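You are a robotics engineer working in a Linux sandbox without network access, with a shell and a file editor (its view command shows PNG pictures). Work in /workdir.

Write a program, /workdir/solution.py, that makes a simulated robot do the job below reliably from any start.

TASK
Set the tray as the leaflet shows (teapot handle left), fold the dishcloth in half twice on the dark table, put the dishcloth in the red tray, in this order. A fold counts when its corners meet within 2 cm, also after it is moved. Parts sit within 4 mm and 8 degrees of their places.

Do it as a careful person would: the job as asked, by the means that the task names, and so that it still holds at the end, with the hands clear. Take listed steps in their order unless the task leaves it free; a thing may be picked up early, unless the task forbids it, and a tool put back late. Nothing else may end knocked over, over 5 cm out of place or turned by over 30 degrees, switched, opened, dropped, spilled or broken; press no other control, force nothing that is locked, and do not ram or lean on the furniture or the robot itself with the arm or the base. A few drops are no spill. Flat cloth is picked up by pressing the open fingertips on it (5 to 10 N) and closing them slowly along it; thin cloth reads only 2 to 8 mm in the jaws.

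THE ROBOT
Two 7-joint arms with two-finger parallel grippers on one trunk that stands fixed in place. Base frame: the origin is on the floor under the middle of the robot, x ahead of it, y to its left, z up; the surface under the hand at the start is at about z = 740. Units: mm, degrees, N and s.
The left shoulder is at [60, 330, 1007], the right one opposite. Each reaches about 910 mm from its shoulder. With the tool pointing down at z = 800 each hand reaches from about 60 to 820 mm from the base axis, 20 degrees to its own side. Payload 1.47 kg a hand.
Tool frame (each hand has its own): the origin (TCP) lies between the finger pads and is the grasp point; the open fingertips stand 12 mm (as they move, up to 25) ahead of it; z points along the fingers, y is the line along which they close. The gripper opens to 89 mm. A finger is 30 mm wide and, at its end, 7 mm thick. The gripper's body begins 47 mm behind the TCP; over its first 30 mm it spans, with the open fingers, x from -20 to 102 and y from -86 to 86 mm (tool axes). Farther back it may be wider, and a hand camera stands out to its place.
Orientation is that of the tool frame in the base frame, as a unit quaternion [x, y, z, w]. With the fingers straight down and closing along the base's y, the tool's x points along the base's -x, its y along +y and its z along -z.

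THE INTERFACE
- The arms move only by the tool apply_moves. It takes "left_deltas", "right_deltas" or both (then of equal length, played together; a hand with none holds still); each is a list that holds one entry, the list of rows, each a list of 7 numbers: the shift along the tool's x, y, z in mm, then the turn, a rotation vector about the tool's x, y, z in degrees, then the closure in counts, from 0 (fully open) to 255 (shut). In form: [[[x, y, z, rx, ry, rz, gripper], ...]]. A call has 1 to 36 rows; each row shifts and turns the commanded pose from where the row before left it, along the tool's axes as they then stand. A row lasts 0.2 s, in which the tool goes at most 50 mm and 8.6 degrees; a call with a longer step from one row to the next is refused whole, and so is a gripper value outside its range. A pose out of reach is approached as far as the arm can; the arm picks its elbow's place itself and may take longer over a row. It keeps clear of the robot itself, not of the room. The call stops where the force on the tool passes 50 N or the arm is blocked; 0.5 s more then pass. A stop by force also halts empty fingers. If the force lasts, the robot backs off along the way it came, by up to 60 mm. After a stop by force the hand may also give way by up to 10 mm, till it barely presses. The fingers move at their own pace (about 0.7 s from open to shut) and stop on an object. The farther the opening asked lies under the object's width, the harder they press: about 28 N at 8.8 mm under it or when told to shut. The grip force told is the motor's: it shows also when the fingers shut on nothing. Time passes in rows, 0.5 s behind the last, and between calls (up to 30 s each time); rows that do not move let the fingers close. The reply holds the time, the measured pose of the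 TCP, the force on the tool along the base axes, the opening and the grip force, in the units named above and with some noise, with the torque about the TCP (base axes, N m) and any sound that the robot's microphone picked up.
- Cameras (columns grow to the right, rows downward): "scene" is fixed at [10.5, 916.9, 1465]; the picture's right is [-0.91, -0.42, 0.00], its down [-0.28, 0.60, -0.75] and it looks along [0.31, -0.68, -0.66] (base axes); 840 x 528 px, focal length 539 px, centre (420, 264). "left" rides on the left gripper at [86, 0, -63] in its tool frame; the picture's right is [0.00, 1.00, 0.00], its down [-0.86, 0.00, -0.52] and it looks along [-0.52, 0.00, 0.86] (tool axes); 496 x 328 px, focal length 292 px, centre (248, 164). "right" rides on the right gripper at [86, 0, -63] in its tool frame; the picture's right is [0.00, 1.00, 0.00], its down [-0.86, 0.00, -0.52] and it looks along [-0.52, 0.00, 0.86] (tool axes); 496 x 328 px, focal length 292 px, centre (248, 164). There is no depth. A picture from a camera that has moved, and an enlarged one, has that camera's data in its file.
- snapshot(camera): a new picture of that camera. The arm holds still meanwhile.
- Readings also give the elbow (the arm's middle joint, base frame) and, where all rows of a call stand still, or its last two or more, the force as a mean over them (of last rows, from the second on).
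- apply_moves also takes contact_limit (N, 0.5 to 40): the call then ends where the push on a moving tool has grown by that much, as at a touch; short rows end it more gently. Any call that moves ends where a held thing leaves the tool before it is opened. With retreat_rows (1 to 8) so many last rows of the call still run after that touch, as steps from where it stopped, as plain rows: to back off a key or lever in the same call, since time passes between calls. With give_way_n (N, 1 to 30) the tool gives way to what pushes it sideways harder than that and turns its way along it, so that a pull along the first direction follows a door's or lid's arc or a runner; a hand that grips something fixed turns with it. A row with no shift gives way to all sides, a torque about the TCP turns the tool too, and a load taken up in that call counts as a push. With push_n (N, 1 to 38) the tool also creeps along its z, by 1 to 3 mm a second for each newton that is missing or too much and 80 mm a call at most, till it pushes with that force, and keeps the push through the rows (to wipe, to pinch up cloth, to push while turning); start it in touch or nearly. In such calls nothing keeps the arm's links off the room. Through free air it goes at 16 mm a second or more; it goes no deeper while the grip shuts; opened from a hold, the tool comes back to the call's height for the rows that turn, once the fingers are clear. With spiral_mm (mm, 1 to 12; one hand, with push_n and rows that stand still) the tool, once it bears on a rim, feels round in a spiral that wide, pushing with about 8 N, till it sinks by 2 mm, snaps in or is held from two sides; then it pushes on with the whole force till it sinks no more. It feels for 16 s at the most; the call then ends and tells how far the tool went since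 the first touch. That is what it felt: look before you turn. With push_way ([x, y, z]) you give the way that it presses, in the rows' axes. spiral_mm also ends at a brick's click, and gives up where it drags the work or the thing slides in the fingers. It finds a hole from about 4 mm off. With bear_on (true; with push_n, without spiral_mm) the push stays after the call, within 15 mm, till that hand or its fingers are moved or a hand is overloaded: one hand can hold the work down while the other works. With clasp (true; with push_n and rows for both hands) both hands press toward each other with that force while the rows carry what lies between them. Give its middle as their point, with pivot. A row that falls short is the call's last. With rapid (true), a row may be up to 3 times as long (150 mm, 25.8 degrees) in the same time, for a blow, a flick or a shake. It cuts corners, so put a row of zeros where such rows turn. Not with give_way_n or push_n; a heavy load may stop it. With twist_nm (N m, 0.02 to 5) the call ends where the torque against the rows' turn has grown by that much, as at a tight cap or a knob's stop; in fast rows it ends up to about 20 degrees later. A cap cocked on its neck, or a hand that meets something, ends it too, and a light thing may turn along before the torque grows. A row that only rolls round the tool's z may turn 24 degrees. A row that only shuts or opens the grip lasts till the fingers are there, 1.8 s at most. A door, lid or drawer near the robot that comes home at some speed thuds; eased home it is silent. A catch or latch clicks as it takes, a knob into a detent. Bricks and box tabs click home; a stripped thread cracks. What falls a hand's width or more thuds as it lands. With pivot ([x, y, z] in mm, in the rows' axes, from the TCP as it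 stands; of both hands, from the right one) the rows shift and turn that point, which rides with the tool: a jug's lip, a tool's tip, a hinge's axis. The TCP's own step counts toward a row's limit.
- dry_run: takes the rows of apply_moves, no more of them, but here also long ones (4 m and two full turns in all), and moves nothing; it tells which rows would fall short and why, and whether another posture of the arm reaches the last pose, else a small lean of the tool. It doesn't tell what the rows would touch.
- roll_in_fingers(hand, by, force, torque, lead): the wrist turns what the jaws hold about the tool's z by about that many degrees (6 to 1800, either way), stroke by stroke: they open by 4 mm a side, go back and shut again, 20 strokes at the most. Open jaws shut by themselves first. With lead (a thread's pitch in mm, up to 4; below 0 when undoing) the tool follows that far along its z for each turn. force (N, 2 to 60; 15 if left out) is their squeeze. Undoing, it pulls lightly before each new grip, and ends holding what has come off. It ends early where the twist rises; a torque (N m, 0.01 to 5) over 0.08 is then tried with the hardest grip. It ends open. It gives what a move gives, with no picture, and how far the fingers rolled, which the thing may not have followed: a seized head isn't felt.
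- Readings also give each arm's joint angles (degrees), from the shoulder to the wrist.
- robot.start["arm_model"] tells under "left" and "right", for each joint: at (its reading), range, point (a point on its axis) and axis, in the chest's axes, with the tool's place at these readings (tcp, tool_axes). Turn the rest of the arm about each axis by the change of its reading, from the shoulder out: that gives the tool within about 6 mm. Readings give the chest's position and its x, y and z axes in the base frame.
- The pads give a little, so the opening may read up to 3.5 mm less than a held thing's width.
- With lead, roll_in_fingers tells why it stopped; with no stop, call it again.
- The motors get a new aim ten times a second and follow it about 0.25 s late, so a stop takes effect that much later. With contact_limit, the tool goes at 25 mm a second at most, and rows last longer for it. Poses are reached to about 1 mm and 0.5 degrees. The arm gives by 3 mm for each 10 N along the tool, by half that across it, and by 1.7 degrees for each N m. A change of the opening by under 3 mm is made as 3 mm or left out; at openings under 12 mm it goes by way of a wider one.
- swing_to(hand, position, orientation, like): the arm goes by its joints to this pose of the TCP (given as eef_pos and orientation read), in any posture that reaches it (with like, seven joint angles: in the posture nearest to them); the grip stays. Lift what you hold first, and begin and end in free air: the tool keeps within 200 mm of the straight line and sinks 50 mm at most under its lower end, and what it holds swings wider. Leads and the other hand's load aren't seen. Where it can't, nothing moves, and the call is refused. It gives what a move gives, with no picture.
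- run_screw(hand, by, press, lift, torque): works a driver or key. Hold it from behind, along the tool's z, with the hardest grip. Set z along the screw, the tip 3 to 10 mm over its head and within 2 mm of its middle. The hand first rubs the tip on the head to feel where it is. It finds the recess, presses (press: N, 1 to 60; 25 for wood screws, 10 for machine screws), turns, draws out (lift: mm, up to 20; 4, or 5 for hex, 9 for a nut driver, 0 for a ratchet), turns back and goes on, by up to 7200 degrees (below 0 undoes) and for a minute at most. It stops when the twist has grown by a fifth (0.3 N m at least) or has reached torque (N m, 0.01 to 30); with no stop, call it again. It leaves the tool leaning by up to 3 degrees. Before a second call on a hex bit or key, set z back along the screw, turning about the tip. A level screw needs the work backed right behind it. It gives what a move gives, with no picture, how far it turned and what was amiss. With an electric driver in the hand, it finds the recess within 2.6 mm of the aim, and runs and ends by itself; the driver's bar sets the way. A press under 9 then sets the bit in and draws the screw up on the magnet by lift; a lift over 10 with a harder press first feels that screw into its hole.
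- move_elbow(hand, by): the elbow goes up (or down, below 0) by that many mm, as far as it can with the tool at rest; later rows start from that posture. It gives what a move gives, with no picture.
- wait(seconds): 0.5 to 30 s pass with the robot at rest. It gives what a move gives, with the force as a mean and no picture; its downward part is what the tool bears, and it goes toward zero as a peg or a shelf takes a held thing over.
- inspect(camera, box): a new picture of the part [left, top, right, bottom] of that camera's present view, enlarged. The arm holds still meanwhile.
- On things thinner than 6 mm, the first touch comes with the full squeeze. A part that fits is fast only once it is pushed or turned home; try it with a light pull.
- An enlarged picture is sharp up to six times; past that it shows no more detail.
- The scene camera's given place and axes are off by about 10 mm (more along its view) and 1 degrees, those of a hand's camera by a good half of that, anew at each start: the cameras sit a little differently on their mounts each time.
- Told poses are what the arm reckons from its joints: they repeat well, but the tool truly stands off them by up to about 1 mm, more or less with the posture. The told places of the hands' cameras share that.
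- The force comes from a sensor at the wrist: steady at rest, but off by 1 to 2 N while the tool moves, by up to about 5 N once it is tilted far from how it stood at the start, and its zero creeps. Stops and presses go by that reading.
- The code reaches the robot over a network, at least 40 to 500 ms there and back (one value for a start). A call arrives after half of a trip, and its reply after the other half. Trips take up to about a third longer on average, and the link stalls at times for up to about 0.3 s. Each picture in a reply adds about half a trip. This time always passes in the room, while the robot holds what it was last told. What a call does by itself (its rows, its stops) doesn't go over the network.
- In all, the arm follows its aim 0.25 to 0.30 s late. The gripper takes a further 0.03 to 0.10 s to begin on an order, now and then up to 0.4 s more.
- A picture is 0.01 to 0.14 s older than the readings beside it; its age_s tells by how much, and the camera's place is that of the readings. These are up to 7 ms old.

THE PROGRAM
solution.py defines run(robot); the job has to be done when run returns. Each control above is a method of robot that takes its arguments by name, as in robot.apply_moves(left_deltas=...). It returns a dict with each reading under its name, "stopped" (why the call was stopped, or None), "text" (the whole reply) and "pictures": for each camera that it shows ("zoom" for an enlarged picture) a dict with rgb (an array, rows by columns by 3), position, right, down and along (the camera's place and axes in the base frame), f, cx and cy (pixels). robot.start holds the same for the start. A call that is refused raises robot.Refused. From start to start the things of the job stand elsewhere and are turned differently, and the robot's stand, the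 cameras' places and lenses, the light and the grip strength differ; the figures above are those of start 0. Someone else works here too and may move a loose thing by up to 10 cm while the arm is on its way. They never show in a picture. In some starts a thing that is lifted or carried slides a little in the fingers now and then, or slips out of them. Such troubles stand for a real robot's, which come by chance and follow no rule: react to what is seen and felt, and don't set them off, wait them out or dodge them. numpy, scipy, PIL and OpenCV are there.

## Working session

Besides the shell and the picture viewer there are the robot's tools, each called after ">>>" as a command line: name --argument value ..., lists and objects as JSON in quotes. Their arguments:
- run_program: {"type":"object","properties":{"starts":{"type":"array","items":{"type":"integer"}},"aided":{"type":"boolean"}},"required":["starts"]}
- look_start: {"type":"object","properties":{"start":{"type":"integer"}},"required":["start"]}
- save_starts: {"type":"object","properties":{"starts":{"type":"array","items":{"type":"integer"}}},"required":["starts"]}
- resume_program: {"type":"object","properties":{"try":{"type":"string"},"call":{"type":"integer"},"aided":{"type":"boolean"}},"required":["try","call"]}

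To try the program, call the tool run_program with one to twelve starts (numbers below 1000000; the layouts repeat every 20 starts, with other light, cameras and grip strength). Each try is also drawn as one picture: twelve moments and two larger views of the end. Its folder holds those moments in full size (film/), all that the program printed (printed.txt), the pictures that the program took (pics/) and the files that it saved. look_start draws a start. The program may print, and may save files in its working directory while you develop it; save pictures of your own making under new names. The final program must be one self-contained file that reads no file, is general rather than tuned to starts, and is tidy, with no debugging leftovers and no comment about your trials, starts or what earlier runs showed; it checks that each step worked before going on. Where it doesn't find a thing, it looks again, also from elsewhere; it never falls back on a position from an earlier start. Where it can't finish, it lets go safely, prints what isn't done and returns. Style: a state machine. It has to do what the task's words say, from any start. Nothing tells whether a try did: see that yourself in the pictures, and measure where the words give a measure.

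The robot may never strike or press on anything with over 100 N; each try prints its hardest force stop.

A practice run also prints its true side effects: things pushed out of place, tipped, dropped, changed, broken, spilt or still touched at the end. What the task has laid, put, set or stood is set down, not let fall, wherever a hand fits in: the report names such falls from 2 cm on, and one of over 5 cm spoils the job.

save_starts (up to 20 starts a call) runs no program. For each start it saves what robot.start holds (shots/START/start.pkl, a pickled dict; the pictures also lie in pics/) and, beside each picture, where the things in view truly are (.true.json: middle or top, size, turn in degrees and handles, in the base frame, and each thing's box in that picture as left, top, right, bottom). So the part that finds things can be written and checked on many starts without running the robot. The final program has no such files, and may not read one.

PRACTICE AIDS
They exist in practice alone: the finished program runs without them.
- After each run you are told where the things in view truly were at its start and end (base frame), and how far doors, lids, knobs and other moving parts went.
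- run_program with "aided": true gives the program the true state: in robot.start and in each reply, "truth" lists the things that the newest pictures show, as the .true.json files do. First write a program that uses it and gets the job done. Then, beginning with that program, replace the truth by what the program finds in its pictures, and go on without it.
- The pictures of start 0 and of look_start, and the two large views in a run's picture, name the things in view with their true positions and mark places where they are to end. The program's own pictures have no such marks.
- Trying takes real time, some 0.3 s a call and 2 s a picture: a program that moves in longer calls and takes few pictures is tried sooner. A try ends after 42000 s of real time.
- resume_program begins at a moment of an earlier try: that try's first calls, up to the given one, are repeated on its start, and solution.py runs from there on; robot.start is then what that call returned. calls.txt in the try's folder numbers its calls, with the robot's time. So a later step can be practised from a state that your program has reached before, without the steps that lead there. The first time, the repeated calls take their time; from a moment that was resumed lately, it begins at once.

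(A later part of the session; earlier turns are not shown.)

```bash
cd /workdir; ls; wc -l src/* dev/*.py; cat src/a_core.py
```

```text
dev
pics
runs
shots
solution.py
src
start0
  332 src/a_core.py
  138 src/b_things.py
  138 src/d_cloth.py
   49 dev/cl.py
   25 dev/devtools.py
   16 dev/e1.py
   21 dev/e10.py
   24 dev/e11.py
   39 dev/e12.py
   26 dev/e2.py
   51 dev/e3.py
   26 dev/e4.py
   59 dev/e5.py
   35 dev/e6.py
   34 dev/e7.py
   16 dev/e8.py
   37 dev/e9.py
   60 dev/f1.py
   42 dev/f2.py
   24 dev/f2p.py
    7 dev/f3.py
   18 dev/f4.py
    4 dev/g1.py
   66 dev/g2.py
   45 dev/g3.py
    3 dev/keys.py
   98 dev/lib0.py
   11 dev/meta.py
   12 dev/mont.py
    2 dev/pars.py
   15 dev/t1.py
    9 dev/t2.py
   19 dev/t3.py
   17 dev/vis0.py
 1518 total
"""Sets the tea tray, folds the dishcloth twice and lays it in the red tray.

Lengths are in mm and angles in degrees, in the robot's base frame.
"""
from dataclasses import dataclass, replace
from typing import NamedTuple

import cv2
import numpy as np
from scipy.ndimage import gaussian_filter1d, map_coordinates
from scipy.optimize import least_squares
from scipy.sparse.csgraph import connected_components
from scipy.spatial.transform import Rotation

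TABLE = 740.0
X, Y, Z = np.eye(3)


class Trouble(Exception):
    """A step did not go as it should."""


# ---------------------------------------------------------------- geometry

def way(angle):
    """The level unit vector at this angle from the base's x axis."""
    a = np.radians(angle)
    return np.stack([np.cos(a), np.sin(a), 0 * a], -1)


def heading(v):
    return float(np.degrees(np.arctan2(v[1], v[0])))


def wrap(angle):
    return (angle + 180) % 360 - 180


def at(p, z):
    return np.array([p[0], p[1], z], float)


def apart(p, q):
    """The level distance between two points."""
    return float(np.hypot(p[0] - q[0], p[1] - q[1]))


def turned(points, angle):
    return Rotation.from_euler('z', angle, degrees=True).apply(points)


@dataclass(frozen=True)
class Pose:
    """A pose of the tool. With all angles zero it points down, its camera toward the robot."""
    p: np.ndarray
    yaw: float
    pitch: float = 0.0
    roll: float = 0.0

    DOWN = np.diag([-1.0, 1.0, -1.0])

    @classmethod
    def read(cls, position, quaternion):
        turn = Rotation.from_matrix(Rotation.from_quat(quaternion).as_matrix() @ cls.DOWN)
        return cls(np.array(position, float), *turn.as_euler('ZYX', degrees=True))

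    @property
    def axes(self):
        return Rotation.from_euler('ZYX', [self.yaw, self.pitch, self.roll], degrees=True).as_matrix() @ self.DOWN

    def shifted(self, by):
        return replace(self, p=self.p + by)

    def raised_to(self, z):
        return replace(self, p=at(self.p, z))

    def to_base(self, points):
        return np.asarray(points) @ self.axes.T + self.p


# ---------------------------------------------------------------- the hand

CAMERA_PLACE = np.array([86.0, 0.0, -63.0])
CAMERA_AIM = np.array([-0.385, 0.0, 0.923])     # toward the middle of what the fingers leave in sight
OPEN = 89.0


def fingertip(width):
    """How far the fingertips stand ahead of the TCP at this opening."""
    return float(np.interp(width, [0, 8, 19, 37, 54, 72, 89], [24.8, 25.5, 25.7, 24.8, 22.7, 18.7, 12.7]))


def tips_at(point, width, yaw, pitch=0.0, roll=0.0):
    """The pose that brings the middle of the fingertips to this point."""
    pose = Pose(np.asarray(point, float), yaw, pitch, roll)
    return pose.shifted(-pose.axes[:, 2] * fingertip(width))


def camera_at(target, distance, yaw, pitch, roll=0.0):
    """The pose from which the hand camera looks at the target."""
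    pose = Pose(np.asarray(target, float), yaw, pitch, roll)
    return pose.shifted(-pose.axes @ (CAMERA_PLACE + CAMERA_AIM * distance))


def finger_points(width):
    """Points on the outside of the finger on the tool's +y side."""
    return np.array([(x, width / 2 + y, fingertip(width) - back)
                     for back, thick in ((0, 8), (18, 17), (38, 30), (55, 40))
                     for x in (-15, 0, 15) for y in (0, thick)], float)


def hand_points(width):
    """Points on the outside of fingers, gripper body, camera and wrist, in the tool frame."""
    finger = finger_points(width)
    body = [(x, y, z) for z in (-47, -90) for x in np.linspace(-30, 102, 5) for y in np.linspace(-86, 86, 7)
            if abs(y) < 60 or x < 40]
    wrist = [65 * way(a) + z * Z for a in range(0, 360, 45) for z in (-130, -190, -250)]
    return np.vstack([finger, finger * [1, -1, 1], body, wrist])


class Step(NamedTuple):
    """One leg of a move: the pose and the opening to reach (None keeps them), in so many rows at least."""
    pose: Pose = None
    width: float = None
    rows: int = 1


class Arm:
    """One arm: its readings, its reach and the correction of its camera's mount."""

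    def __init__(self, rig, name, shoulder, rest, rest_joints):
        self.rig, self.name = rig, name
        self.shoulder, self.rest, self.rest_joints = np.array(shoulder, float), rest, rest_joints
        self.asked = OPEN
        self.mount = np.zeros(6)

    def reading(self, key):
        return self.rig.reply[f'{self.name}_{key}']

    @property
    def pose(self):
        return Pose.read(self.reading('eef_pos'), self.reading('orientation'))

    @property
    def width(self):
        return self.reading('gripper_width')

    def polar(self, pose):
        """Bearing and distance of the wrist from the shoulder, and the hand's turn against the bearing."""
        wrist = pose.p - 247 * pose.axes[:, 2] - self.shoulder
        return heading(wrist), float(np.hypot(*wrist[:2])), (pose.yaw - heading(wrist)) % 360

    def reaches(self, pose):
        _, radius, turn = self.polar(pose)
        rise = pose.p[2] - 247 * pose.axes[2, 2] - self.shoulder[2]
        return radius > 170 and 232 < np.hypot(radius, rise) < 685 and 30 <= turn <= 330

    def between(self, start, end, share):
        """The pose part way along a straight move; the wrist never turns through its stop."""
        (a, _, turn_a), (b, _, turn_b) = self.polar(start), self.polar(end)
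        return Pose(start.p + (end.p - start.p) * share, start.yaw + (b + turn_b - a - turn_a) * share,
                    start.pitch + (end.pitch - start.pitch) * share, start.roll + (end.roll - start.roll) * share)

    def route(self, start, end, legs=6):
        """Poses from start to end that keep the wrist away from the shoulder's axis."""
        poses = [self.between(start, end, k / legs) for k in range(1, legs)]
        least = min(245, self.polar(start)[1], self.polar(end)[1])
        return [q.shifted(way(self.polar(q)[0]) * max(0, least - self.polar(q)[1])) for q in poses] + [end]

    def move(self, *steps, **options):
        return self.rig.move({self: steps}, **options)

    def settle(self, pose):
        """Takes out what is left of the error at the end of a move."""
        for _ in range(2):
            if np.linalg.norm(self.pose.p - pose.p) > 0.5:
                self.move(pose, hold=1)

    def vantage(self, target, distance, yaw):
        """The pose in reach from which the camera looks most squarely down on the target."""
        leans = sorted(((p, r) for p in range(-24, 25, 8) for r in range(-32, 33, 8)), key=lambda v: np.hypot(*v))
        for turn in (0, 30, -30, 60, -60):
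            for pitch, roll in leans:
                pose = camera_at(target, distance, yaw + turn, 23 + pitch, roll)
                if self.reaches(pose):
                    return pose
        return None

    def go_to_rest(self):
        """Swings the empty hand, from free air, into the rest posture."""
        robot = self.rig.robot
        try:
            self.rig.reply = robot.swing_to(hand=self.name, position=self.rest.p.tolist(), like=self.rest_joints,
                                            orientation=Rotation.from_matrix(self.rest.axes).as_quat().tolist())
        except robot.Refused:
            self.move(*self.route(self.pose, self.rest))

    def look(self):
        reply = self.rig.robot.snapshot(camera=self.name)
        return View(reply['pictures'][self.name], self)


class Rig:
    """Both arms, and the moves that they make."""

    def __init__(self, robot):
        self.robot, self.reply = robot, robot.start
        self.left = Arm(self, 'left', (60, 330, 1007), Pose(np.array([420.0, 420, 1020]), 180),
                        [-14, -21, 0, 129, 0, 72, -14])
        self.right = Arm(self, 'right', (60, -330, 1007), Pose(np.array([400.0, -520, 1020]), 150),
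                         [-29, -17, 0, 126, 0, 71, 1])

    def move(self, paths, pace=45.0, hold=0, **options):
        """Runs the arms' steps side by side, pace mm a row. Returns why the move stopped, if it did."""
        paths = {arm: [s if isinstance(s, Step) else Step(s) for s in steps] for arm, steps in paths.items()}
        poses = {arm: arm.pose for arm in paths}
        rows = {arm: [] for arm in paths}
        for steps in zip(*paths.values()):
            count = max(self._rows_needed(arm, poses[arm], step, pace) for arm, step in zip(paths, steps))
            for arm, step in zip(paths, steps):
                rows[arm] += self._rows(arm, poses[arm], step, count)
                poses[arm] = step.pose or poses[arm]
                arm.asked = arm.asked if step.width is None else step.width
        for arm in paths:
            rows[arm] += self._rows(arm, poses[arm], Step(), hold)
        for first in range(0, len(rows[arm]), 36):
            self.reply = self.robot.apply_moves(
                **{f'{arm.name}_deltas': [rows[arm][first:first + 36]] for arm in paths}, **options)
            if self.reply['stopped']:
                return self.reply['stopped']
        if 'push_n' not in options and any(np.linalg.norm(arm.pose.p - poses[arm].p) > 12 for arm in paths):
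            return 'the move fell short'
        return None

    @staticmethod
    def _rows_needed(arm, start, step, pace):
        end = arm.between(start, step.pose or start, 1)
        turn = np.hypot(end.yaw - start.yaw, abs(end.pitch - start.pitch) + abs(end.roll - start.roll))
        return int(max(step.rows, np.ceil(np.linalg.norm(end.p - start.p) / pace), np.ceil(turn / 8)))

    @staticmethod
    def _rows(arm, start, step, count):
        rows, last = [], start
        for k in range(1, count + 1):
            pose = arm.between(start, step.pose or start, k / count)
            width = arm.asked if step.width is None else arm.asked + (step.width - arm.asked) * k / count
            turn = Rotation.from_matrix(last.axes.T @ pose.axes).as_rotvec(degrees=True)
            closure = float(np.clip((OPEN - width) * 255 / OPEN, 0, 255))
            rows.append([*((pose.p - last.p) @ last.axes).tolist(), *turn.tolist(), closure])
            last = pose
        return rows


# ---------------------------------------------------------------- pictures

class View:
    """A picture of a hand camera, with the means to measure in it."""

    def __init__(self, picture, arm):
        self.arm, self.pose, self.width = arm, arm.pose, arm.width
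        self.rgb = np.asarray(picture['rgb'], np.float32)
        self.told_place = np.array(picture['position'], float)
        self.told_axes = np.array([picture['right'], picture['down'], picture['along']], float)
        self.f, self.centre = picture['f'], np.array([picture['cx'] - 0.5, picture['cy'] - 0.5])
        self.clear = np.ones(self.rgb.shape[:2], np.uint8)
        for side in (1, -1):
            finger = self.project(self.pose.to_base(finger_points(self.width) * [1, side, 1]))
            cv2.fillConvexPoly(self.clear, cv2.convexHull(finger.astype(np.int32)), 0)
        self.clear = cv2.erode(self.clear, np.ones((9, 9), np.uint8))

    def camera(self, mount=None):
        mount = self.arm.mount if mount is None else mount
        return (self.told_place + mount[:3] @ self.told_axes,
                Rotation.from_rotvec(mount[3:], degrees=True).as_matrix().T @ self.told_axes)

    def project(self, points):
        place, axes = self.camera()
        q = (np.asarray(points) - place) @ axes.T
        return q[..., :2] / np.maximum(q[..., 2:], 1) * self.f + self.centre

    def onto(self, pixels, z, mount=None):
        """Where the rays of these pixels meet the level z."""
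        place, axes = self.camera(mount)
        rays = (np.asarray(pixels) - self.centre) / self.f @ axes[:2] + axes[2]
        return place + rays * ((z - place[2]) / rays[..., 2])[..., None]

    def colours(self, points):
        """The colours seen at a grid of points, and which of the points are in sight."""
        pixels = self.project(points).astype(np.float32)
        return (cv2.remap(self.rgb, pixels, None, cv2.INTER_LINEAR, borderMode=cv2.BORDER_REPLICATE),
                cv2.remap(self.clear, pixels, None, cv2.INTER_NEAREST) > 0)


class Plan:
    """A view redrawn from above, true to scale at the level of its centre. Rows run along x, columns along y."""

    def __init__(self, view, centre, half, scale=1.0):
        self.origin, self.scale = np.asarray(centre, float) - [half, half, 0], scale
        count = int(2 * half / scale) + 1
        self.rgb, self.seen = view.colours(self.place(np.indices((count, count)).transpose(1, 2, 0)))

    def place(self, cells):
        return self.origin + np.asarray(cells) @ np.eye(2, 3) * self.scale

    def cell(self, points):
        return np.rint((np.asarray(points) - self.origin)[..., :2] / self.scale).astype(int)

    def blur(self, image, size):
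        return cv2.GaussianBlur(np.asarray(image, np.float32), (0, 0), size / self.scale)

    def disc(self, radius):
        size = 2 * int(radius / self.scale) + 1
        return cv2.getStructuringElement(cv2.MORPH_ELLIPSE, (size, size))

    def peaks(self, image, least, spacing):
        """The cells where the image has a peak higher than least."""
        return np.argwhere((image >= cv2.dilate(image, self.disc(spacing))) & (image > least))


def calibrate(arm, sightings):
    """Fits the camera's mount so that all views agree. A sighting is (view, ids, pixels, heights) of some marks."""
    ids = np.concatenate([s[1] for s in sightings])
    count = np.maximum(np.bincount(ids), 1)

    def misfit(mount):
        spots = np.vstack([view.onto(pixels, z, mount) for view, _, pixels, z in sightings])
        return np.concatenate([spots[:, k] - (np.bincount(ids, spots[:, k]) / count)[ids] for k in (0, 1)]
                              + [mount[:3] * 0.04, mount[3:] * 0.35])

    fit = least_squares(misfit, arm.mount, loss='soft_l1', f_scale=0.4)
    arm.mount = fit.x
    return float(np.median(np.abs(fit.fun)))
```

```bash
cd /workdir; cat src/b_things.py src/d_cloth.py
```

```text
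# ---------------------------------------------------------------- the tea things

@dataclass(frozen=True)
class Kind:
    """The shape of a round part. Heights count from its foot."""
    name: str
    width: float        # across the place where it is gripped
    grip: float         # height of the fingertips in that grip
    rim: tuple          # radius and height of the circle that the cameras measure
    hull: tuple         # upright cylinders (x, y, radius, top) that enclose it

    @property
    def top(self):
        return max(c[3] for c in self.hull)


TEAPOT = Kind('teapot', 68.6, 56.5, (34.3, 64), (
    (0, 0, 46, 44), (0, 0, 40, 52), (0, 0, 34.3, 64),
    (55, 0, 10, 51), (70, 0, 11, 57), (85, 0, 13, 64), (0, -50, 9, 50), (0, -63, 8, 61)))
STRAINER = Kind('strainer', 59, 30, (29.5, 36), ((0, 0, 29.5, 36),))
TEAPOT_LID = Kind('teapot lid', 18, 17, (29.5, 9.5), ((0, 0, 29.5, 12), (0, 0, 9, 32)))
CADDY = Kind('caddy', 50.5, 33, (21.6, 70), ((0, 0, 25.5, 70),))
CADDY_LID = Kind('caddy lid', 52, 5, (25.5, 20), ((0, 0, 26, 20),))
CUP = Kind('cup', 48.5, 32, (24.5, 50), ((0, 0, 24.5, 50),))

TRAY_HALF = np.array([87.0, 135.0])
TRAY_FLOOR, RING_TOP = TABLE + 8, TABLE + 12.4
RINGS = np.array([(34, 20, 34.2), (40, -88.2, 28.7),                    # x, y and radius on the tray
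                  (-52.3, 96, 23.7), (-52.3, 32, 23.7), (-52.3, -32, 23.7), (-52.3, -96, 23.7)])


@dataclass(eq=False)
class Part:
    """A part where it stands; turn is the heading of the teapot's handle."""
    kind: Kind
    foot: np.ndarray
    turn: float = 0.0
    placed: bool = False

    def hull(self):
        hull = np.array(self.kind.hull, float)
        centres = turned(hull[:, :3] * [1, 1, 0], self.turn) + self.foot
        return np.c_[centres[:, :2], hull[:, 2], hull[:, 3] + self.foot[2]]

    def underside(self):
        """Points that bound the part from below while it is carried."""
        return np.array([at(c, self.foot[2]) + c[2] * way(a) for c in self.hull() for a in range(0, 360, 45)])


@dataclass
class Tray:
    centre: np.ndarray
    turn: float = 0.0

    def ring(self, index, z=RING_TOP):
        return at(self.centre + turned(at(RINGS[index], 0), self.turn), z)

    def hull(self):
        spots = [(x, y, 0) for x in np.linspace(-79, 79, 10) for y in np.linspace(-127, 127, 15)]
        return np.array([(x, y, 10, TABLE + 16) for x, y, _ in turned(spots, self.turn) + self.centre])


def clearance(points, hulls):
    """The least gap between the points and the upright cylinders."""
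    beside = np.linalg.norm(points[:, None, :2] - hulls[:, :2], axis=2) - hulls[:, 2]
    return float(np.maximum(beside, points[:, None, 2] - hulls[:, 3]).min())


def opening_for(kind):
    return min(kind.width + 16, 84)


def hand_gap(pose, width, hulls):
    """The room round a hand at this pose; the fingers may come nearer to things than the rest."""
    points = pose.to_base(hand_points(width))
    fingers = 2 * len(finger_points(width))
    return min(clearance(points[:fingers], hulls), clearance(points[fingers:], hulls) / 2,
               (points[fingers:, 2].min() - TABLE) / 2)


def grasp_pose(part, yaw, pitch):
    return tips_at(part.foot + Z * part.kind.grip, part.kind.width, yaw, pitch)


def plan_grasp(arm, part, goal, hulls):
    """Chooses the hand's pitch, and its yaws for taking the part and for setting it down as the goal."""
    def merit(thing, yaw, pitch, width):
        pose = grasp_pose(thing, yaw, pitch)
        if not (arm.reaches(pose) and arm.reaches(pose.shifted(Z * 90))):
            return -1e3
        return min(hand_gap(pose, width, hulls), 14) - abs(arm.polar(pose)[2] - 180) / 100

    if part.kind is TEAPOT:
        offsets = [side + skew for side in (90, 270) for skew in range(-30, 31, 15)]
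        takes, puts = np.add(offsets, part.turn), np.add(offsets, goal.turn)
    else:
        takes = puts = np.arange(0, 360, 10.0)
    best = None
    for pitch in (0, 10, -10, 20, -20, 30):
        take = np.array([merit(part, yaw, pitch, opening_for(part.kind)) for yaw in takes])
        put = np.array([merit(goal, yaw, pitch, part.kind.width + 8) for yaw in puts])
        score = np.minimum.outer(take, put) + np.add.outer(take, put) / 4 - abs(pitch) / 3
        if part.kind is TEAPOT:
            score = np.where(np.eye(len(takes)), score, -1e4)
        i, j = np.unravel_index(score.argmax(), score.shape)
        if best is None or score[i, j] > best[0]:
            best = score[i, j], min(take[i], put[j]), takes[i], puts[j], pitch
        if best[0] > 18 - (abs(pitch) + 10) / 3:
            break
    if best[1] < -3:
        raise Trouble(f'there is no room or reach to move the {part.kind.name}')
    return best[2:]


def travel(arm, goal, hulls, load=None, width=None):
    """Goes up, across and down to the goal, as low as the things on the way allow."""
    start = arm.pose
    points = hand_points(max(arm.width, width or 0))
    if load is not None:
        points = np.vstack([points, (load.underside() - start.p) @ start.axes])
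    for height in np.arange(min(start.p[2], goal.p[2]), TABLE + 340, 15).tolist() + [TABLE + 340]:
        ends = [q.raised_to(max(height, q.p[2])) for q in (start, goal)]
        if all(clearance(q.to_base(points), hulls) > 18 for q in arm.route(*ends, 18)[:-1]):
            break
    stop = arm.move(ends[0], *[Step(q, width) for q in arm.route(*ends)], goal, pace=40, hold=1)
    if stop:
        raise Trouble(f'the way was not free ({stop})')


def look_at(arm, target, distance, yaw, hulls):
    """A picture of the target from above, or None where the arm has no such pose."""
    pose = arm.vantage(target, distance, yaw)
    if pose is None or clearance(pose.to_base(hand_points(OPEN)), hulls) < 20:
        return None
    travel(arm, pose, hulls)
    return arm.look()


# ---------------------------------------------------------------- seeing the cloth

def blueness(plan):
    rgb = plan.blur(plan.rgb, 0.8) + 8
    return np.log(rgb[..., 2] / rgb[..., 0])


def blue_squares(plan):
    """The dark squares of the check pattern: the largest group of blue spots at the pattern's pitch."""
    blue = blueness(plan)
    spots = plan.blur(blue, 2.5) - plan.blur(blue, 7)
    inside = cv2.erode(plan.seen.astype(np.uint8), plan.disc(8), borderValue=0) > 0
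    cells = plan.peaks(np.where(inside & (plan.blur(blue, 2.5) > 0.2), spots, 0), 0.12, 9)
    if len(cells) < 6:
        return np.zeros((0, 3))
    gaps = np.linalg.norm(cells[:, None] - cells, axis=2) * plan.scale
    linked = (abs(gaps - 30) < 6).astype(int)
    linked *= ((linked @ linked * (abs(gaps - 42) < 7)) >= 2).any(1)
    groups = connected_components(linked * linked.T, directed=False)[1]
    cells = cells[groups == np.bincount(groups).argmax()]
    i, j = cells.T
    steps = [(spots[i + a, j + b] - spots[i - a, j - b])
             / (4 * spots[i, j] - 2 * spots[i + a, j + b] - 2 * spots[i - a, j - b]) for a, b in ((1, 0), (0, 1))]
    return plan.place(cells + np.clip(np.transpose(steps), -0.5, 0.5))


class Sheet:
    """The cloth's outline, with the rectangle round it: x and y are that rectangle's axes."""

    def __init__(self, edge, squares, whole):
        self.edge, self.squares, self.whole = edge, squares, whole
        centre, _, angle = cv2.minAreaRect(edge[:, :2].astype(np.float32))
        self.centre, self.turn = at(centre, edge[0, 2]), (angle + 45) % 90 - 45
        self.x, self.y = way(self.turn), way(self.turn + 90)
        self.size = np.array([np.ptp(edge @ self.x), np.ptp(edge @ self.y)])

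    def ends(self, point, axis):
        """Where the line through the point along the axis leaves the cloth, behind and ahead."""
        along, aside = (self.edge - point) @ axis, (self.edge - point) @ np.cross(Z, axis)
        along = along[abs(aside) < abs(aside).min() + 10]
        middle = (along.min() + along.max()) / 2
        return point + axis * np.median(along[along <= middle]), point + axis * np.median(along[along >= middle])

    def middle(self, point, axis):
        return np.mean(self.ends(point, axis), axis=0)


def find_sheet(view, near, z=TABLE + 1.5):
    """The cloth as this view shows it, or None."""
    plan = Plan(view, at(near, z), 330)
    squares = blue_squares(plan)
    if len(squares) < 6:
        return None
    checked = np.zeros(plan.seen.shape, np.uint8)
    cv2.fillConvexPoly(checked, cv2.convexHull(plan.cell(squares)[:, ::-1].astype(np.int32)), 1)
    blue, light = blueness(plan), plan.rgb.mean(2)
    white, bright = np.percentile(blue[checked > 0], 15), np.median(light[checked > 0])
    around = cv2.dilate(checked, plan.disc(70)) & plan.seen
    ground = np.median(blue[(around > 0) & (blue < white - 0.15)])
    mask = around & (blue > white - min((white - ground) / 2, 0.35)) & (light > 0.3 * bright)
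    mask = cv2.morphologyEx(mask, cv2.MORPH_OPEN, plan.disc(3))
    labels = cv2.connectedComponents(mask, connectivity=4)[1]
    mask = (labels == np.bincount(labels[(checked & mask) > 0]).argmax()).astype(np.uint8)
    contour = max(cv2.findContours(mask, cv2.RETR_EXTERNAL, cv2.CHAIN_APPROX_NONE)[0], key=len)[:, 0, ::-1]
    hidden = cv2.dilate(1 - around, plan.disc(3))[tuple(contour.T)] > 0
    return Sheet(plan.place(contour), squares, hidden.mean() < 0.02)


def calibrate_on_cloth(arm, views, sheets):
    """Fits the camera's mount to the pattern's squares, seen in several views of the whole cloth."""
    marks = sheets[0].squares - sheets[0].centre
    sightings = []
    for view, sheet in zip(views, sheets):
        gaps = np.linalg.norm((sheet.squares - sheet.centre)[:, None] - marks, axis=2)
        good = gaps.min(1) < 11
        sightings.append((view, gaps.argmin(1)[good], view.project(sheet.squares[good]), sheet.centre[2]))
    return calibrate(arm, sightings)


# ---------------------------------------------------------------- handling the cloth

class Hold(NamedTuple):
    """Where and how a hand holds the cloth; p is the spot under the fingertips."""
    p: np.ndarray
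    yaw: float
    pitch: float = 0.0

    def pose(self, height, width=0.0, shift=0.0, roll=0.0):
        """The pose with the lowest edge of the fingertips this high over the table."""
        point = at(self.p + shift, TABLE + height + 15 * abs(np.sin(np.radians(self.pitch))))
        return tips_at(point, width, self.yaw, self.pitch, roll)


def pinch(rig, holds, opening, thickness, unload_at=None):
    """Gathers the cloth into a ridge under each hand, shuts on it and lifts it a little.

    Squeezing the ridge while the fingers bear on the table draws in the top layer alone; so with several
    layers they bear only till the opening is unload_at.
    """
    def each(steps):
        return {arm: steps(arm, hold) for arm, hold in holds.items()}

    stop = (rig.move(each(lambda a, h: [Step(h.pose(85, opening), opening), h.pose(40, opening)]), hold=2)
            or rig.move(each(lambda a, h: [h.pose(thickness + 3, opening)]), pace=8, hold=1))
    if stop:
        raise Trouble(f'the fingers did not get down to the cloth ({stop})')
    rig.move(each(lambda a, h: [Step(rows=3)]), push_n=7, bear_on=True)
    last = unload_at or 14
    widths = np.linspace(opening, last, int((opening - last) / 6) + 2)[1:]
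    rig.move(each(lambda a, h: [Step(a.pose.shifted(a.pose.axes[:, 2] * (fingertip(opening) - fingertip(w))), w)
                                for w in widths] + [Step(width=unload_at or 0)]),
             hold=0 if unload_at else 2, push_n=7, bear_on=True)
    if unload_at:
        rig.move(each(lambda a, h: [Step(a.pose.shifted(Z * 5), rows=2)]))
        rig.move(each(lambda a, h: [Step(width=0)]), hold=1)
    rig.move(each(lambda a, h: [h.pose(35)]), pace=15, hold=1)


def lay(rig, holds, toward, length, height, lean=None):
    """Lifts the cloth till it hangs, and draws it out on the table so that the hands end at the holds."""
    run = 1.15 * length + 25
    lean = lean or {}

    def roll(arm, hold):
        return -lean.get(arm, 0) * float(way(hold.yaw + 90) @ toward)

    return (rig.move({arm: [arm.pose.raised_to(hold.pose(length + 15).p[2]), hold.pose(length + 15, 0, -toward * run)]
                      for arm, hold in holds.items()}, pace=25, hold=4)
            or rig.move({arm: [hold.pose(length - 15, 0, -toward * (run - 40)), hold.pose(height, roll=roll(arm, hold))]
                         for arm, hold in holds.items()}, pace=18, hold=1))


def let_go(rig, arms, toward, push=25):
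    """Opens the fingers a little and tips the ridge over as they leave."""
    rig.move({arm: [Step(width=25), Step(rows=2), arm.pose.shifted(toward * push + Z * 12),
                    arm.pose.shifted(toward * (push + 5) + Z * 80)] for arm in arms}, pace=15)
```

```bash
cd /workdir; cat dev/f1.py dev/f2.py dev/f2p.py dev/f3.py dev/pars.py dev/mk.sh dev/sum.sh dev/devtools.py dev/meta.py
```

```text
KINDS={'clay teapot':TEAPOT,'tea strainer':STRAINER,'teapot lid':TEAPOT_LID,'green tea caddy':CADDY,'caddy lid':CADDY_LID,'tasting cup':CUP}
def tpart(t):
    k=KINDS[t['name']]; f=at(t['centre'],t['foot_top_z'][0])
    return Part(k,f+turned([12.8,26.7,0],t['yaw']),t['yaw']-90) if k is TEAPOT else Part(k,f)
def run(robot):
    try: job(robot)
    finally: dump()
def job(robot):
    rig=Rig(robot); L=rig.left
    rig.right.go_to_rest(); L.go_to_rest()
    T={}
    def see(label):
        L.look(label)
        for t in rig.truth: T[(t['name'],tuple(np.round(np.array(t.get('centre',t.get('top')))/1)))]=t
    def view(P,d,yaw,pitch,label):
        L.move(*L.route(L.pose,camera_at(P,d,yaw,pitch)),hold=1); see(label)
    view([460,230,740],520,180,28,'over')
    tray=Tray(at([t for t in T.values() if t['name']=='bamboo tea tray'][0]['centre'],0)); c=at(tray.centre,745)
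    view(c+[110,0,0],480,180,40,'far')
    view(c+[-30,230,0],430,180,28,'left')
    view(c+[-140,-90,0],400,180,20,'near')
    view(c+[0,50,0],300,270,20,'tray'); view(c+[0,0,0],230,180,10,'tray'); view(c+[-20,-40,0],300,80,20,'tray')
    parts=[tpart(t) for t in T.values() if t['name'] in KINDS]; log(len(parts),'parts')
    fixed=[tray.hull()]
    for t in T.values():
        if 'leaflet' in t['name']:
            g=np.array([(x,y,0) for x in np.linspace(-90,90,10) for y in np.linspace(-200,200,17)]); P=turned(g,t['yaw']+90)+t['centre']
            fixed.append(np.c_[P[:,:2],np.full(len(P),14),740+(g[:,0]+106)*1.37])
    def hulls(*but): return np.vstack(fixed+[p.hull() for p in parts if p not in but])
    pot=lambda z: tray.ring(0,TRAY_FLOOR+z)
    plan=[(TEAPOT,pot(0)),(STRAINER,pot(30)),(TEAPOT_LID,pot(59)),(CADDY,tray.ring(1,TRAY_FLOOR)),(CADDY_LID,tray.ring(1,TRAY_FLOOR+53))]+[(CUP,tray.ring(i,TRAY_FLOOR)) for i in (5,4,3,2)]
    for kind,foot in plan:
        part=min([p for p in parts if p.kind is kind and not p.placed],key=lambda p:apart(p.foot,foot)); goal=Part(kind,foot,90)
        others=hulls(part,*[p for p in parts if p.placed and apart(p.foot,foot)<10])
        a,b,pitch=plan_grasp(L,part,goal,others); w=opening_for(kind)
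        g=grasp_pose(part,a,pitch); e=grasp_pose(goal,b,pitch)
        log('==',kind.name,rig.reply['time_s'],a,b,pitch,'gaps',hand_gap(g,w,others),hand_gap(e,kind.width+8,others))
        travel(L,g.shifted(Z*(kind.top-kind.grip+70)),hulls(),width=w); L.look('hover '+kind.name)
        for t in rig.truth:
            if KINDS.get(t['name']) is kind and apart(tpart(t).foot,part.foot)<120 and apart(tpart(t).foot,tray.centre)>100 and (kind is not CUP or min(apart(tpart(t).foot,p.foot) for p in parts if p is not part)>10):
                q=tpart(t)
                if apart(q.foot,part.foot)>3: log('MOVED',q.foot-part.foot)
                part.foot,part.turn=q.foot,q.turn; g=grasp_pose(part,a,pitch)
        L.move(g.shifted(Z*(kind.top-kind.grip+15)),hold=1); e0=L.pose.p-g.shifted(Z*(kind.top-kind.grip+15)).p; L.settle(g.shifted(Z*(kind.top-kind.grip+15))); L.look('pre '+kind.name)
        s=L.move(g,pace=5,contact_limit=6); log(' err',e0,L.pose.p-g.p,s and s[:60])
        L.move(Step(width=kind.width-7,rows=2),hold=2); log(' w',L.width,L.reading('finger_force'),L.reading('force'))
        L.move(g.shifted(Z*20),pace=10,hold=2); L.look('lifted '+kind.name); log(' w',L.width,L.reading('force'))
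        part.foot=part.foot+Z*20
        up={STRAINER:55,TEAPOT_LID:35,CADDY_LID:45}.get(kind,35)
        travel(L,e.shifted(Z*up),hulls(part),load=part); L.look('carry '+kind.name)
        low={STRAINER:38,TEAPOT_LID:12,CADDY_LID:21}.get(kind,11)
        L.move(e.shifted(Z*low),hold=1); e0=L.pose.p-e.shifted(Z*low).p; L.settle(e.shifted(Z*low)); e1=L.pose.p-e.shifted(Z*low).p; L.look('low '+kind.name)
        s=L.move(e.shifted(-Z*5),pace=2.5,contact_limit=5); log(' put',e0,e1,L.pose.p-e.p,L.reading('force'),'w',L.width,s and s[:60])
        if kind is CADDY_LID:
            L.move(Step(rows=12),push_n=15); log(' pushed',L.pose.p-e.p,L.reading('force'))
        L.move(Step(width=kind.width+8),hold=2); L.move(L.pose.shifted(Z*(kind.top-kind.grip+60)),pace=20,hold=1); L.look('after '+kind.name)
        part.foot,part.turn,part.placed=foot,90,True
        for t in rig.truth:
            if KINDS.get(t['name']) is kind and apart(tpart(t).foot,foot)<30: log(' true',tpart(t).foot-foot,t['yaw'],t['tilt'],np.round(L.reading('joint angles')).astype(int).tolist())
    view(c+[0,0,0],300,180,25,'end')
def cloth_job(rig,tray,hulls,par,yoff=0):
    robot=rig.robot; L,R=rig.left,rig.right; o=[1,0,2,3]
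    def corners():
        rig.reply=robot.wait(seconds=.5)
        t=[t for t in rig.reply['truth'] if t['name']=='dishcloth'] or [t for t in rig.truth if t['name']=='dishcloth']
        return np.array(t[0]['own_corners'])[o],t[0]
    def state(tag):
        c,t=corners(); log(tag,'e1',(c[:2]-c[2:]).astype(int)[:,:2].tolist(),'e2',(c[[0,2]]-c[[1,3]]).astype(int)[:,:2].tolist(),'max',int(np.linalg.norm(c[:,None]-c,axis=2).max()),'top',t['top_z']); return c
    W2,ws,mode,lean,leanL,W3,off3,mode3=par; log('PAR',par)
    red=tray.centre+[-85,-625,0]
    L.go_to_rest()
    near=at([450,tray.centre[1]-350],740)
    s=find_sheet(look_at(R,near,500,120,hulls),near); near=s.centre
    views=[look_at(R,near+d,dist,yaw,hulls) for yaw,dist,d in ((270,440,0*X),(180,480,X*20),(90,440,X*60))]
    sheets=[find_sheet(v,near) for v in views]
    log('cal',[(len(s.squares),bool(s.whole),s.size.round().tolist()) for s in sheets],calibrate_on_cloth(R,views,sheets)*10,R.mount)
    sheets=[find_sheet(v,near) for v in views]; s=sheets[-1]; c,t=corners()
    a,b=s.ends(s.centre,s.y); P={R:s.middle(a+s.y*22,s.x),L:s.middle(b-s.y*22,s.x)}
    ey=(c[1]+c[3]-c[0]-c[2])/2; ey/=np.linalg.norm(ey)
    yaw=heading(P[L]-P[R]); holds={h:Hold(P[h],yaw) for h in P}; half=apart(P[L],P[R])/2
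    for h in (R,L): travel(h,holds[h].pose(110,46),hulls,width=46)
    pinch(rig,holds,46,1); log(' w',R.width,L.width)
    xf=red[0]-85; yc=(tray.centre[1]-135+red[1]+100)/2+yoff
    lay(rig,{R:Hold(np.array([xf,yc-half,0]),90),L:Hold(np.array([xf,yc+half,0]),90)},-X,s.size[0]/2-27,10)
    let_go(rig,[R,L],-X); c=state('fold1')
    travel(L,Pose(np.array([xf+30,yc+300,960]),30),hulls)
    near=at([xf+70,yc],740); s=find_sheet(look_at(R,near,340,180,hulls),near,743); log(' sheet',s.size,s.turn,bool(s.whole))
    a,b=s.ends(s.centre,s.x); P={L:s.middle(a+s.x*25,s.y),R:s.middle(b-s.x*23,s.y)}
    yaw=heading(P[R]-P[L]); gap=apart(P[L],P[R]); holds={R:Hold(P[R],yaw+180),L:Hold(P[L],yaw,-12)}
    travel(R,holds[R].pose(110,W2),hulls,width=W2); travel(L,holds[L].pose(110,W2,Y*150),hulls,width=W2)
    pinchx(rig,{h:holds[h] for h in (L,R)},W2,4,9,ws,mode); L.look('lifted2'); R.look('lifted2'); state('lifted')
    lay(rig,{R:Hold(np.array([xf+20+gap,yc-45,0]),180),L:Hold(np.array([xf+20,yc-45,0]),0,-12)},-Y,s.size[1]/2-W2/2+2,12,{R:lean,L:leanL})
    let_go(rig,[R,L],-Y); c=state('fold2')
    L.move(L.pose.shifted(Y*200+Z*100)); L.go_to_rest()
    near=at([xf+65,yc],740); s=find_sheet(look_at(R,near,330,180,hulls),near,750); log(' sheet',s.size,s.turn,bool(s.whole))
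    a,b=s.ends(s.centre+s.x*off3,s.y); hold=Hold(a+s.y*(W3/2-12),s.turn+180)
    travel(R,hold.pose(110,W3),hulls,width=W3)
    pinchx(rig,{R:hold},W3,7,7,26,mode3); w=R.width; R.look('lifted3'); state('lifted')
    T=lambda y,z:Hold(red+X*off3+Y*y,180).pose(z)
    R.move(T(170,60),T(95,65),T(35,55),T(-42,20),pace=18,hold=1); log(' w',w,R.width)
    let_go(rig,[R],-Y,12); state('tray')
    s=find_sheet(look_at(R,at(red-X*15,745),330,180,hulls),red,752); log(' sheet',s and (s.size,s.turn,(s.centre-red)[:2].round(),bool(s.whole)))
def pinchx(rig,holds,opening,thickness,F=9,last=22,mode='soft',rise=1.5,soft=2):
    def each(steps): return {arm: steps(arm, hold) for arm, hold in holds.items()}
    tz=lambda a: float(a.pose.p[2]+a.pose.axes[2,2]*fingertip(a.width)-15*abs(a.pose.axes[2,0])-740)
    stop = (rig.move(each(lambda a, h: [Step(h.pose(85, opening), opening), h.pose(40, opening)]), hold=2)
            or rig.move(each(lambda a, h: [h.pose(thickness + 3, opening)]), pace=8, hold=1))
    t0={a:np.array(a.reading('ft_torque')) for a in holds}
    rig.move(each(lambda a, h: [Step(rows=4)]), push_n=F, bear_on=True)
    bal=[round(float((np.array(a.reading('ft_torque'))-t0[a])@a.pose.axes[:,0]/(F*(opening+7)/2000)),1) for a in holds]
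    widths = np.linspace(opening, last, int((opening - last) / 6) + 2)[1:]
    rig.move(each(lambda a, h: [Step(a.pose.shifted(a.pose.axes[:, 2] * (fingertip(opening) - fingertip(w))), w) for w in widths]), hold=1, push_n=F, bear_on=True)
    z1=[round(tz(a),1) for a in holds]; base={a:a.pose for a in holds}
    if mode=='soft':
        rig.move(each(lambda a, h: [Step(rows=4)]), push_n=soft, bear_on=True)
        rig.move(each(lambda a, h: [Step(width=0)]), hold=1, push_n=soft)
    elif mode=='full':
        rig.move(each(lambda a, h: [Step(width=0)]), hold=1, push_n=F)
    else:
        for k in range(3):
            if all(abs(a.pose.p[2]-base[a].p[2]-rise)<.7 for a in holds): break
            rig.move(each(lambda a, h: [Step(base[a].shifted(Z*rise))]),hold=1)
        rig.move(each(lambda a, h: [Step(width=0)]))
    z2=[round(tz(a),1) for a in holds]; w=[a.width for a in holds]
    rig.move(each(lambda a, h: [h.pose(35)]), pace=15, hold=1)
    log(' pinch bal',bal,'z',z1,z2,'w',w,[a.width for a in holds])
def run(robot):
    try:
        rig=Rig(robot); rig.truth=[]; rig.right.go_to_rest()
        rig.left.look(); robot.start['truth']+=rig.truth
        tray=Tray(at([t for t in robot.start['truth'] if t['name']=='bamboo tea tray'][0]['centre'],0))
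        cloth_job(rig,tray,np.vstack([tray.hull(),[[tray.centre[0]-150,tray.centre[1]-60,130,815]]]),PARS[start_no(robot)],-35)
    finally: dump()
V=[(60,22,'soft'),(68,22,'soft'),(60,20,'rise'),(68,20,'rise')]
PARS={s:V[i%4]+(30,0,(66,72,72)[i//4],(0,0,12)[i//4],('rise','soft')[(i+i//4)%2]) for i,s in enumerate([2,7,9,10,16,18,8,11,1,5,13,15])}
cd /workdir; cat src/a_core.py src/b_things.py src/d_cloth.py dev/devtools.py dev/keys.py dev/f2p.py dev/f2.py dev/pars.py dev/f3.py > solution.py; python3 -c "import solution"
r=$1; shift; for s in $@; do echo -n "$s: "; grep -vE "^cal|sheet|^ w" runs/${r}_start$s/log.txt | cut -c1-120 | sed 's/ top.*//; s/\[\[/[/g; s/\]\]/]/g; s/, /,/g; s/\],\[/|/g; s/ pinch//' | tr '\n' ';'; echo; done


import pickle
META=[]
def log(*a):
    with open('log.txt','a') as f: print(*[np.round(x,1).tolist() if isinstance(x,(np.ndarray,float,np.floating)) else x for x in a],file=f)
TRUTH={}
_look=Arm.look
def look(self,label=''):
    r=self.rig.robot.snapshot(camera=self.name); p=dict(r['pictures'][self.name]); v=View(p,self)
    p['rgb']=cv2.imencode('.png',np.asarray(p['rgb'],np.uint8))[1]
    import inspect as I
    META.append(dict(label=label or I.stack()[1].function,pic=p,truth=r.get('truth'),pose=(self.reading('eef_pos'),self.reading('orientation')),width=self.width,arm=self.name,mount=self.mount.copy(),t=r.get('time_s')))
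    self.rig.truth=r.get('truth')
    return v
Arm.look=look
def dump(): pickle.dump(META,open('meta.pkl','wb'))
_move=Rig.move
def move(self,paths,*a,**k):
    s=_move(self,paths,*a,**k)
    if s and ('contact_limit' not in k or 'short' in s): log('STOP',self.reply['time_s'],s[:120],[(m.name,m.pose.p.round().tolist(),np.round(m.reading('joint angles')).tolist()) for m in paths],[l[:150] for l in self.reply['text'].split('\n') if 'reach' in l])
    for l in self.reply['text'].split('\n'):
        if 'sound' in l.lower() or 'thud' in l or 'click' in l: log('SOUND',self.reply['time_s'],l[:100])
    return s
Rig.move=move
import sys,pickle,cv2,numpy as np; sys.path.insert(0,'dev')
from mont import mont
def meta(run):
    M=pickle.load(open(f'runs/{run}/meta.pkl','rb'))
    for m in M: m['pic']['rgb']=cv2.imdecode(m['pic']['rgb'],1)
    return M
if __name__=='__main__':
    M=meta(sys.argv[1]); ims=[]
    for i in eval(sys.argv[4]):
        im=M[i]['pic']['rgb'][:,:,::-1].copy(); cv2.putText(im,f"{i} {M[i]['label']}",(3,16),0,.6,(0,255,255),1); ims.append(im)
    mont(ims,'dev/a.png',int(sys.argv[2]),int(sys.argv[3]))
```

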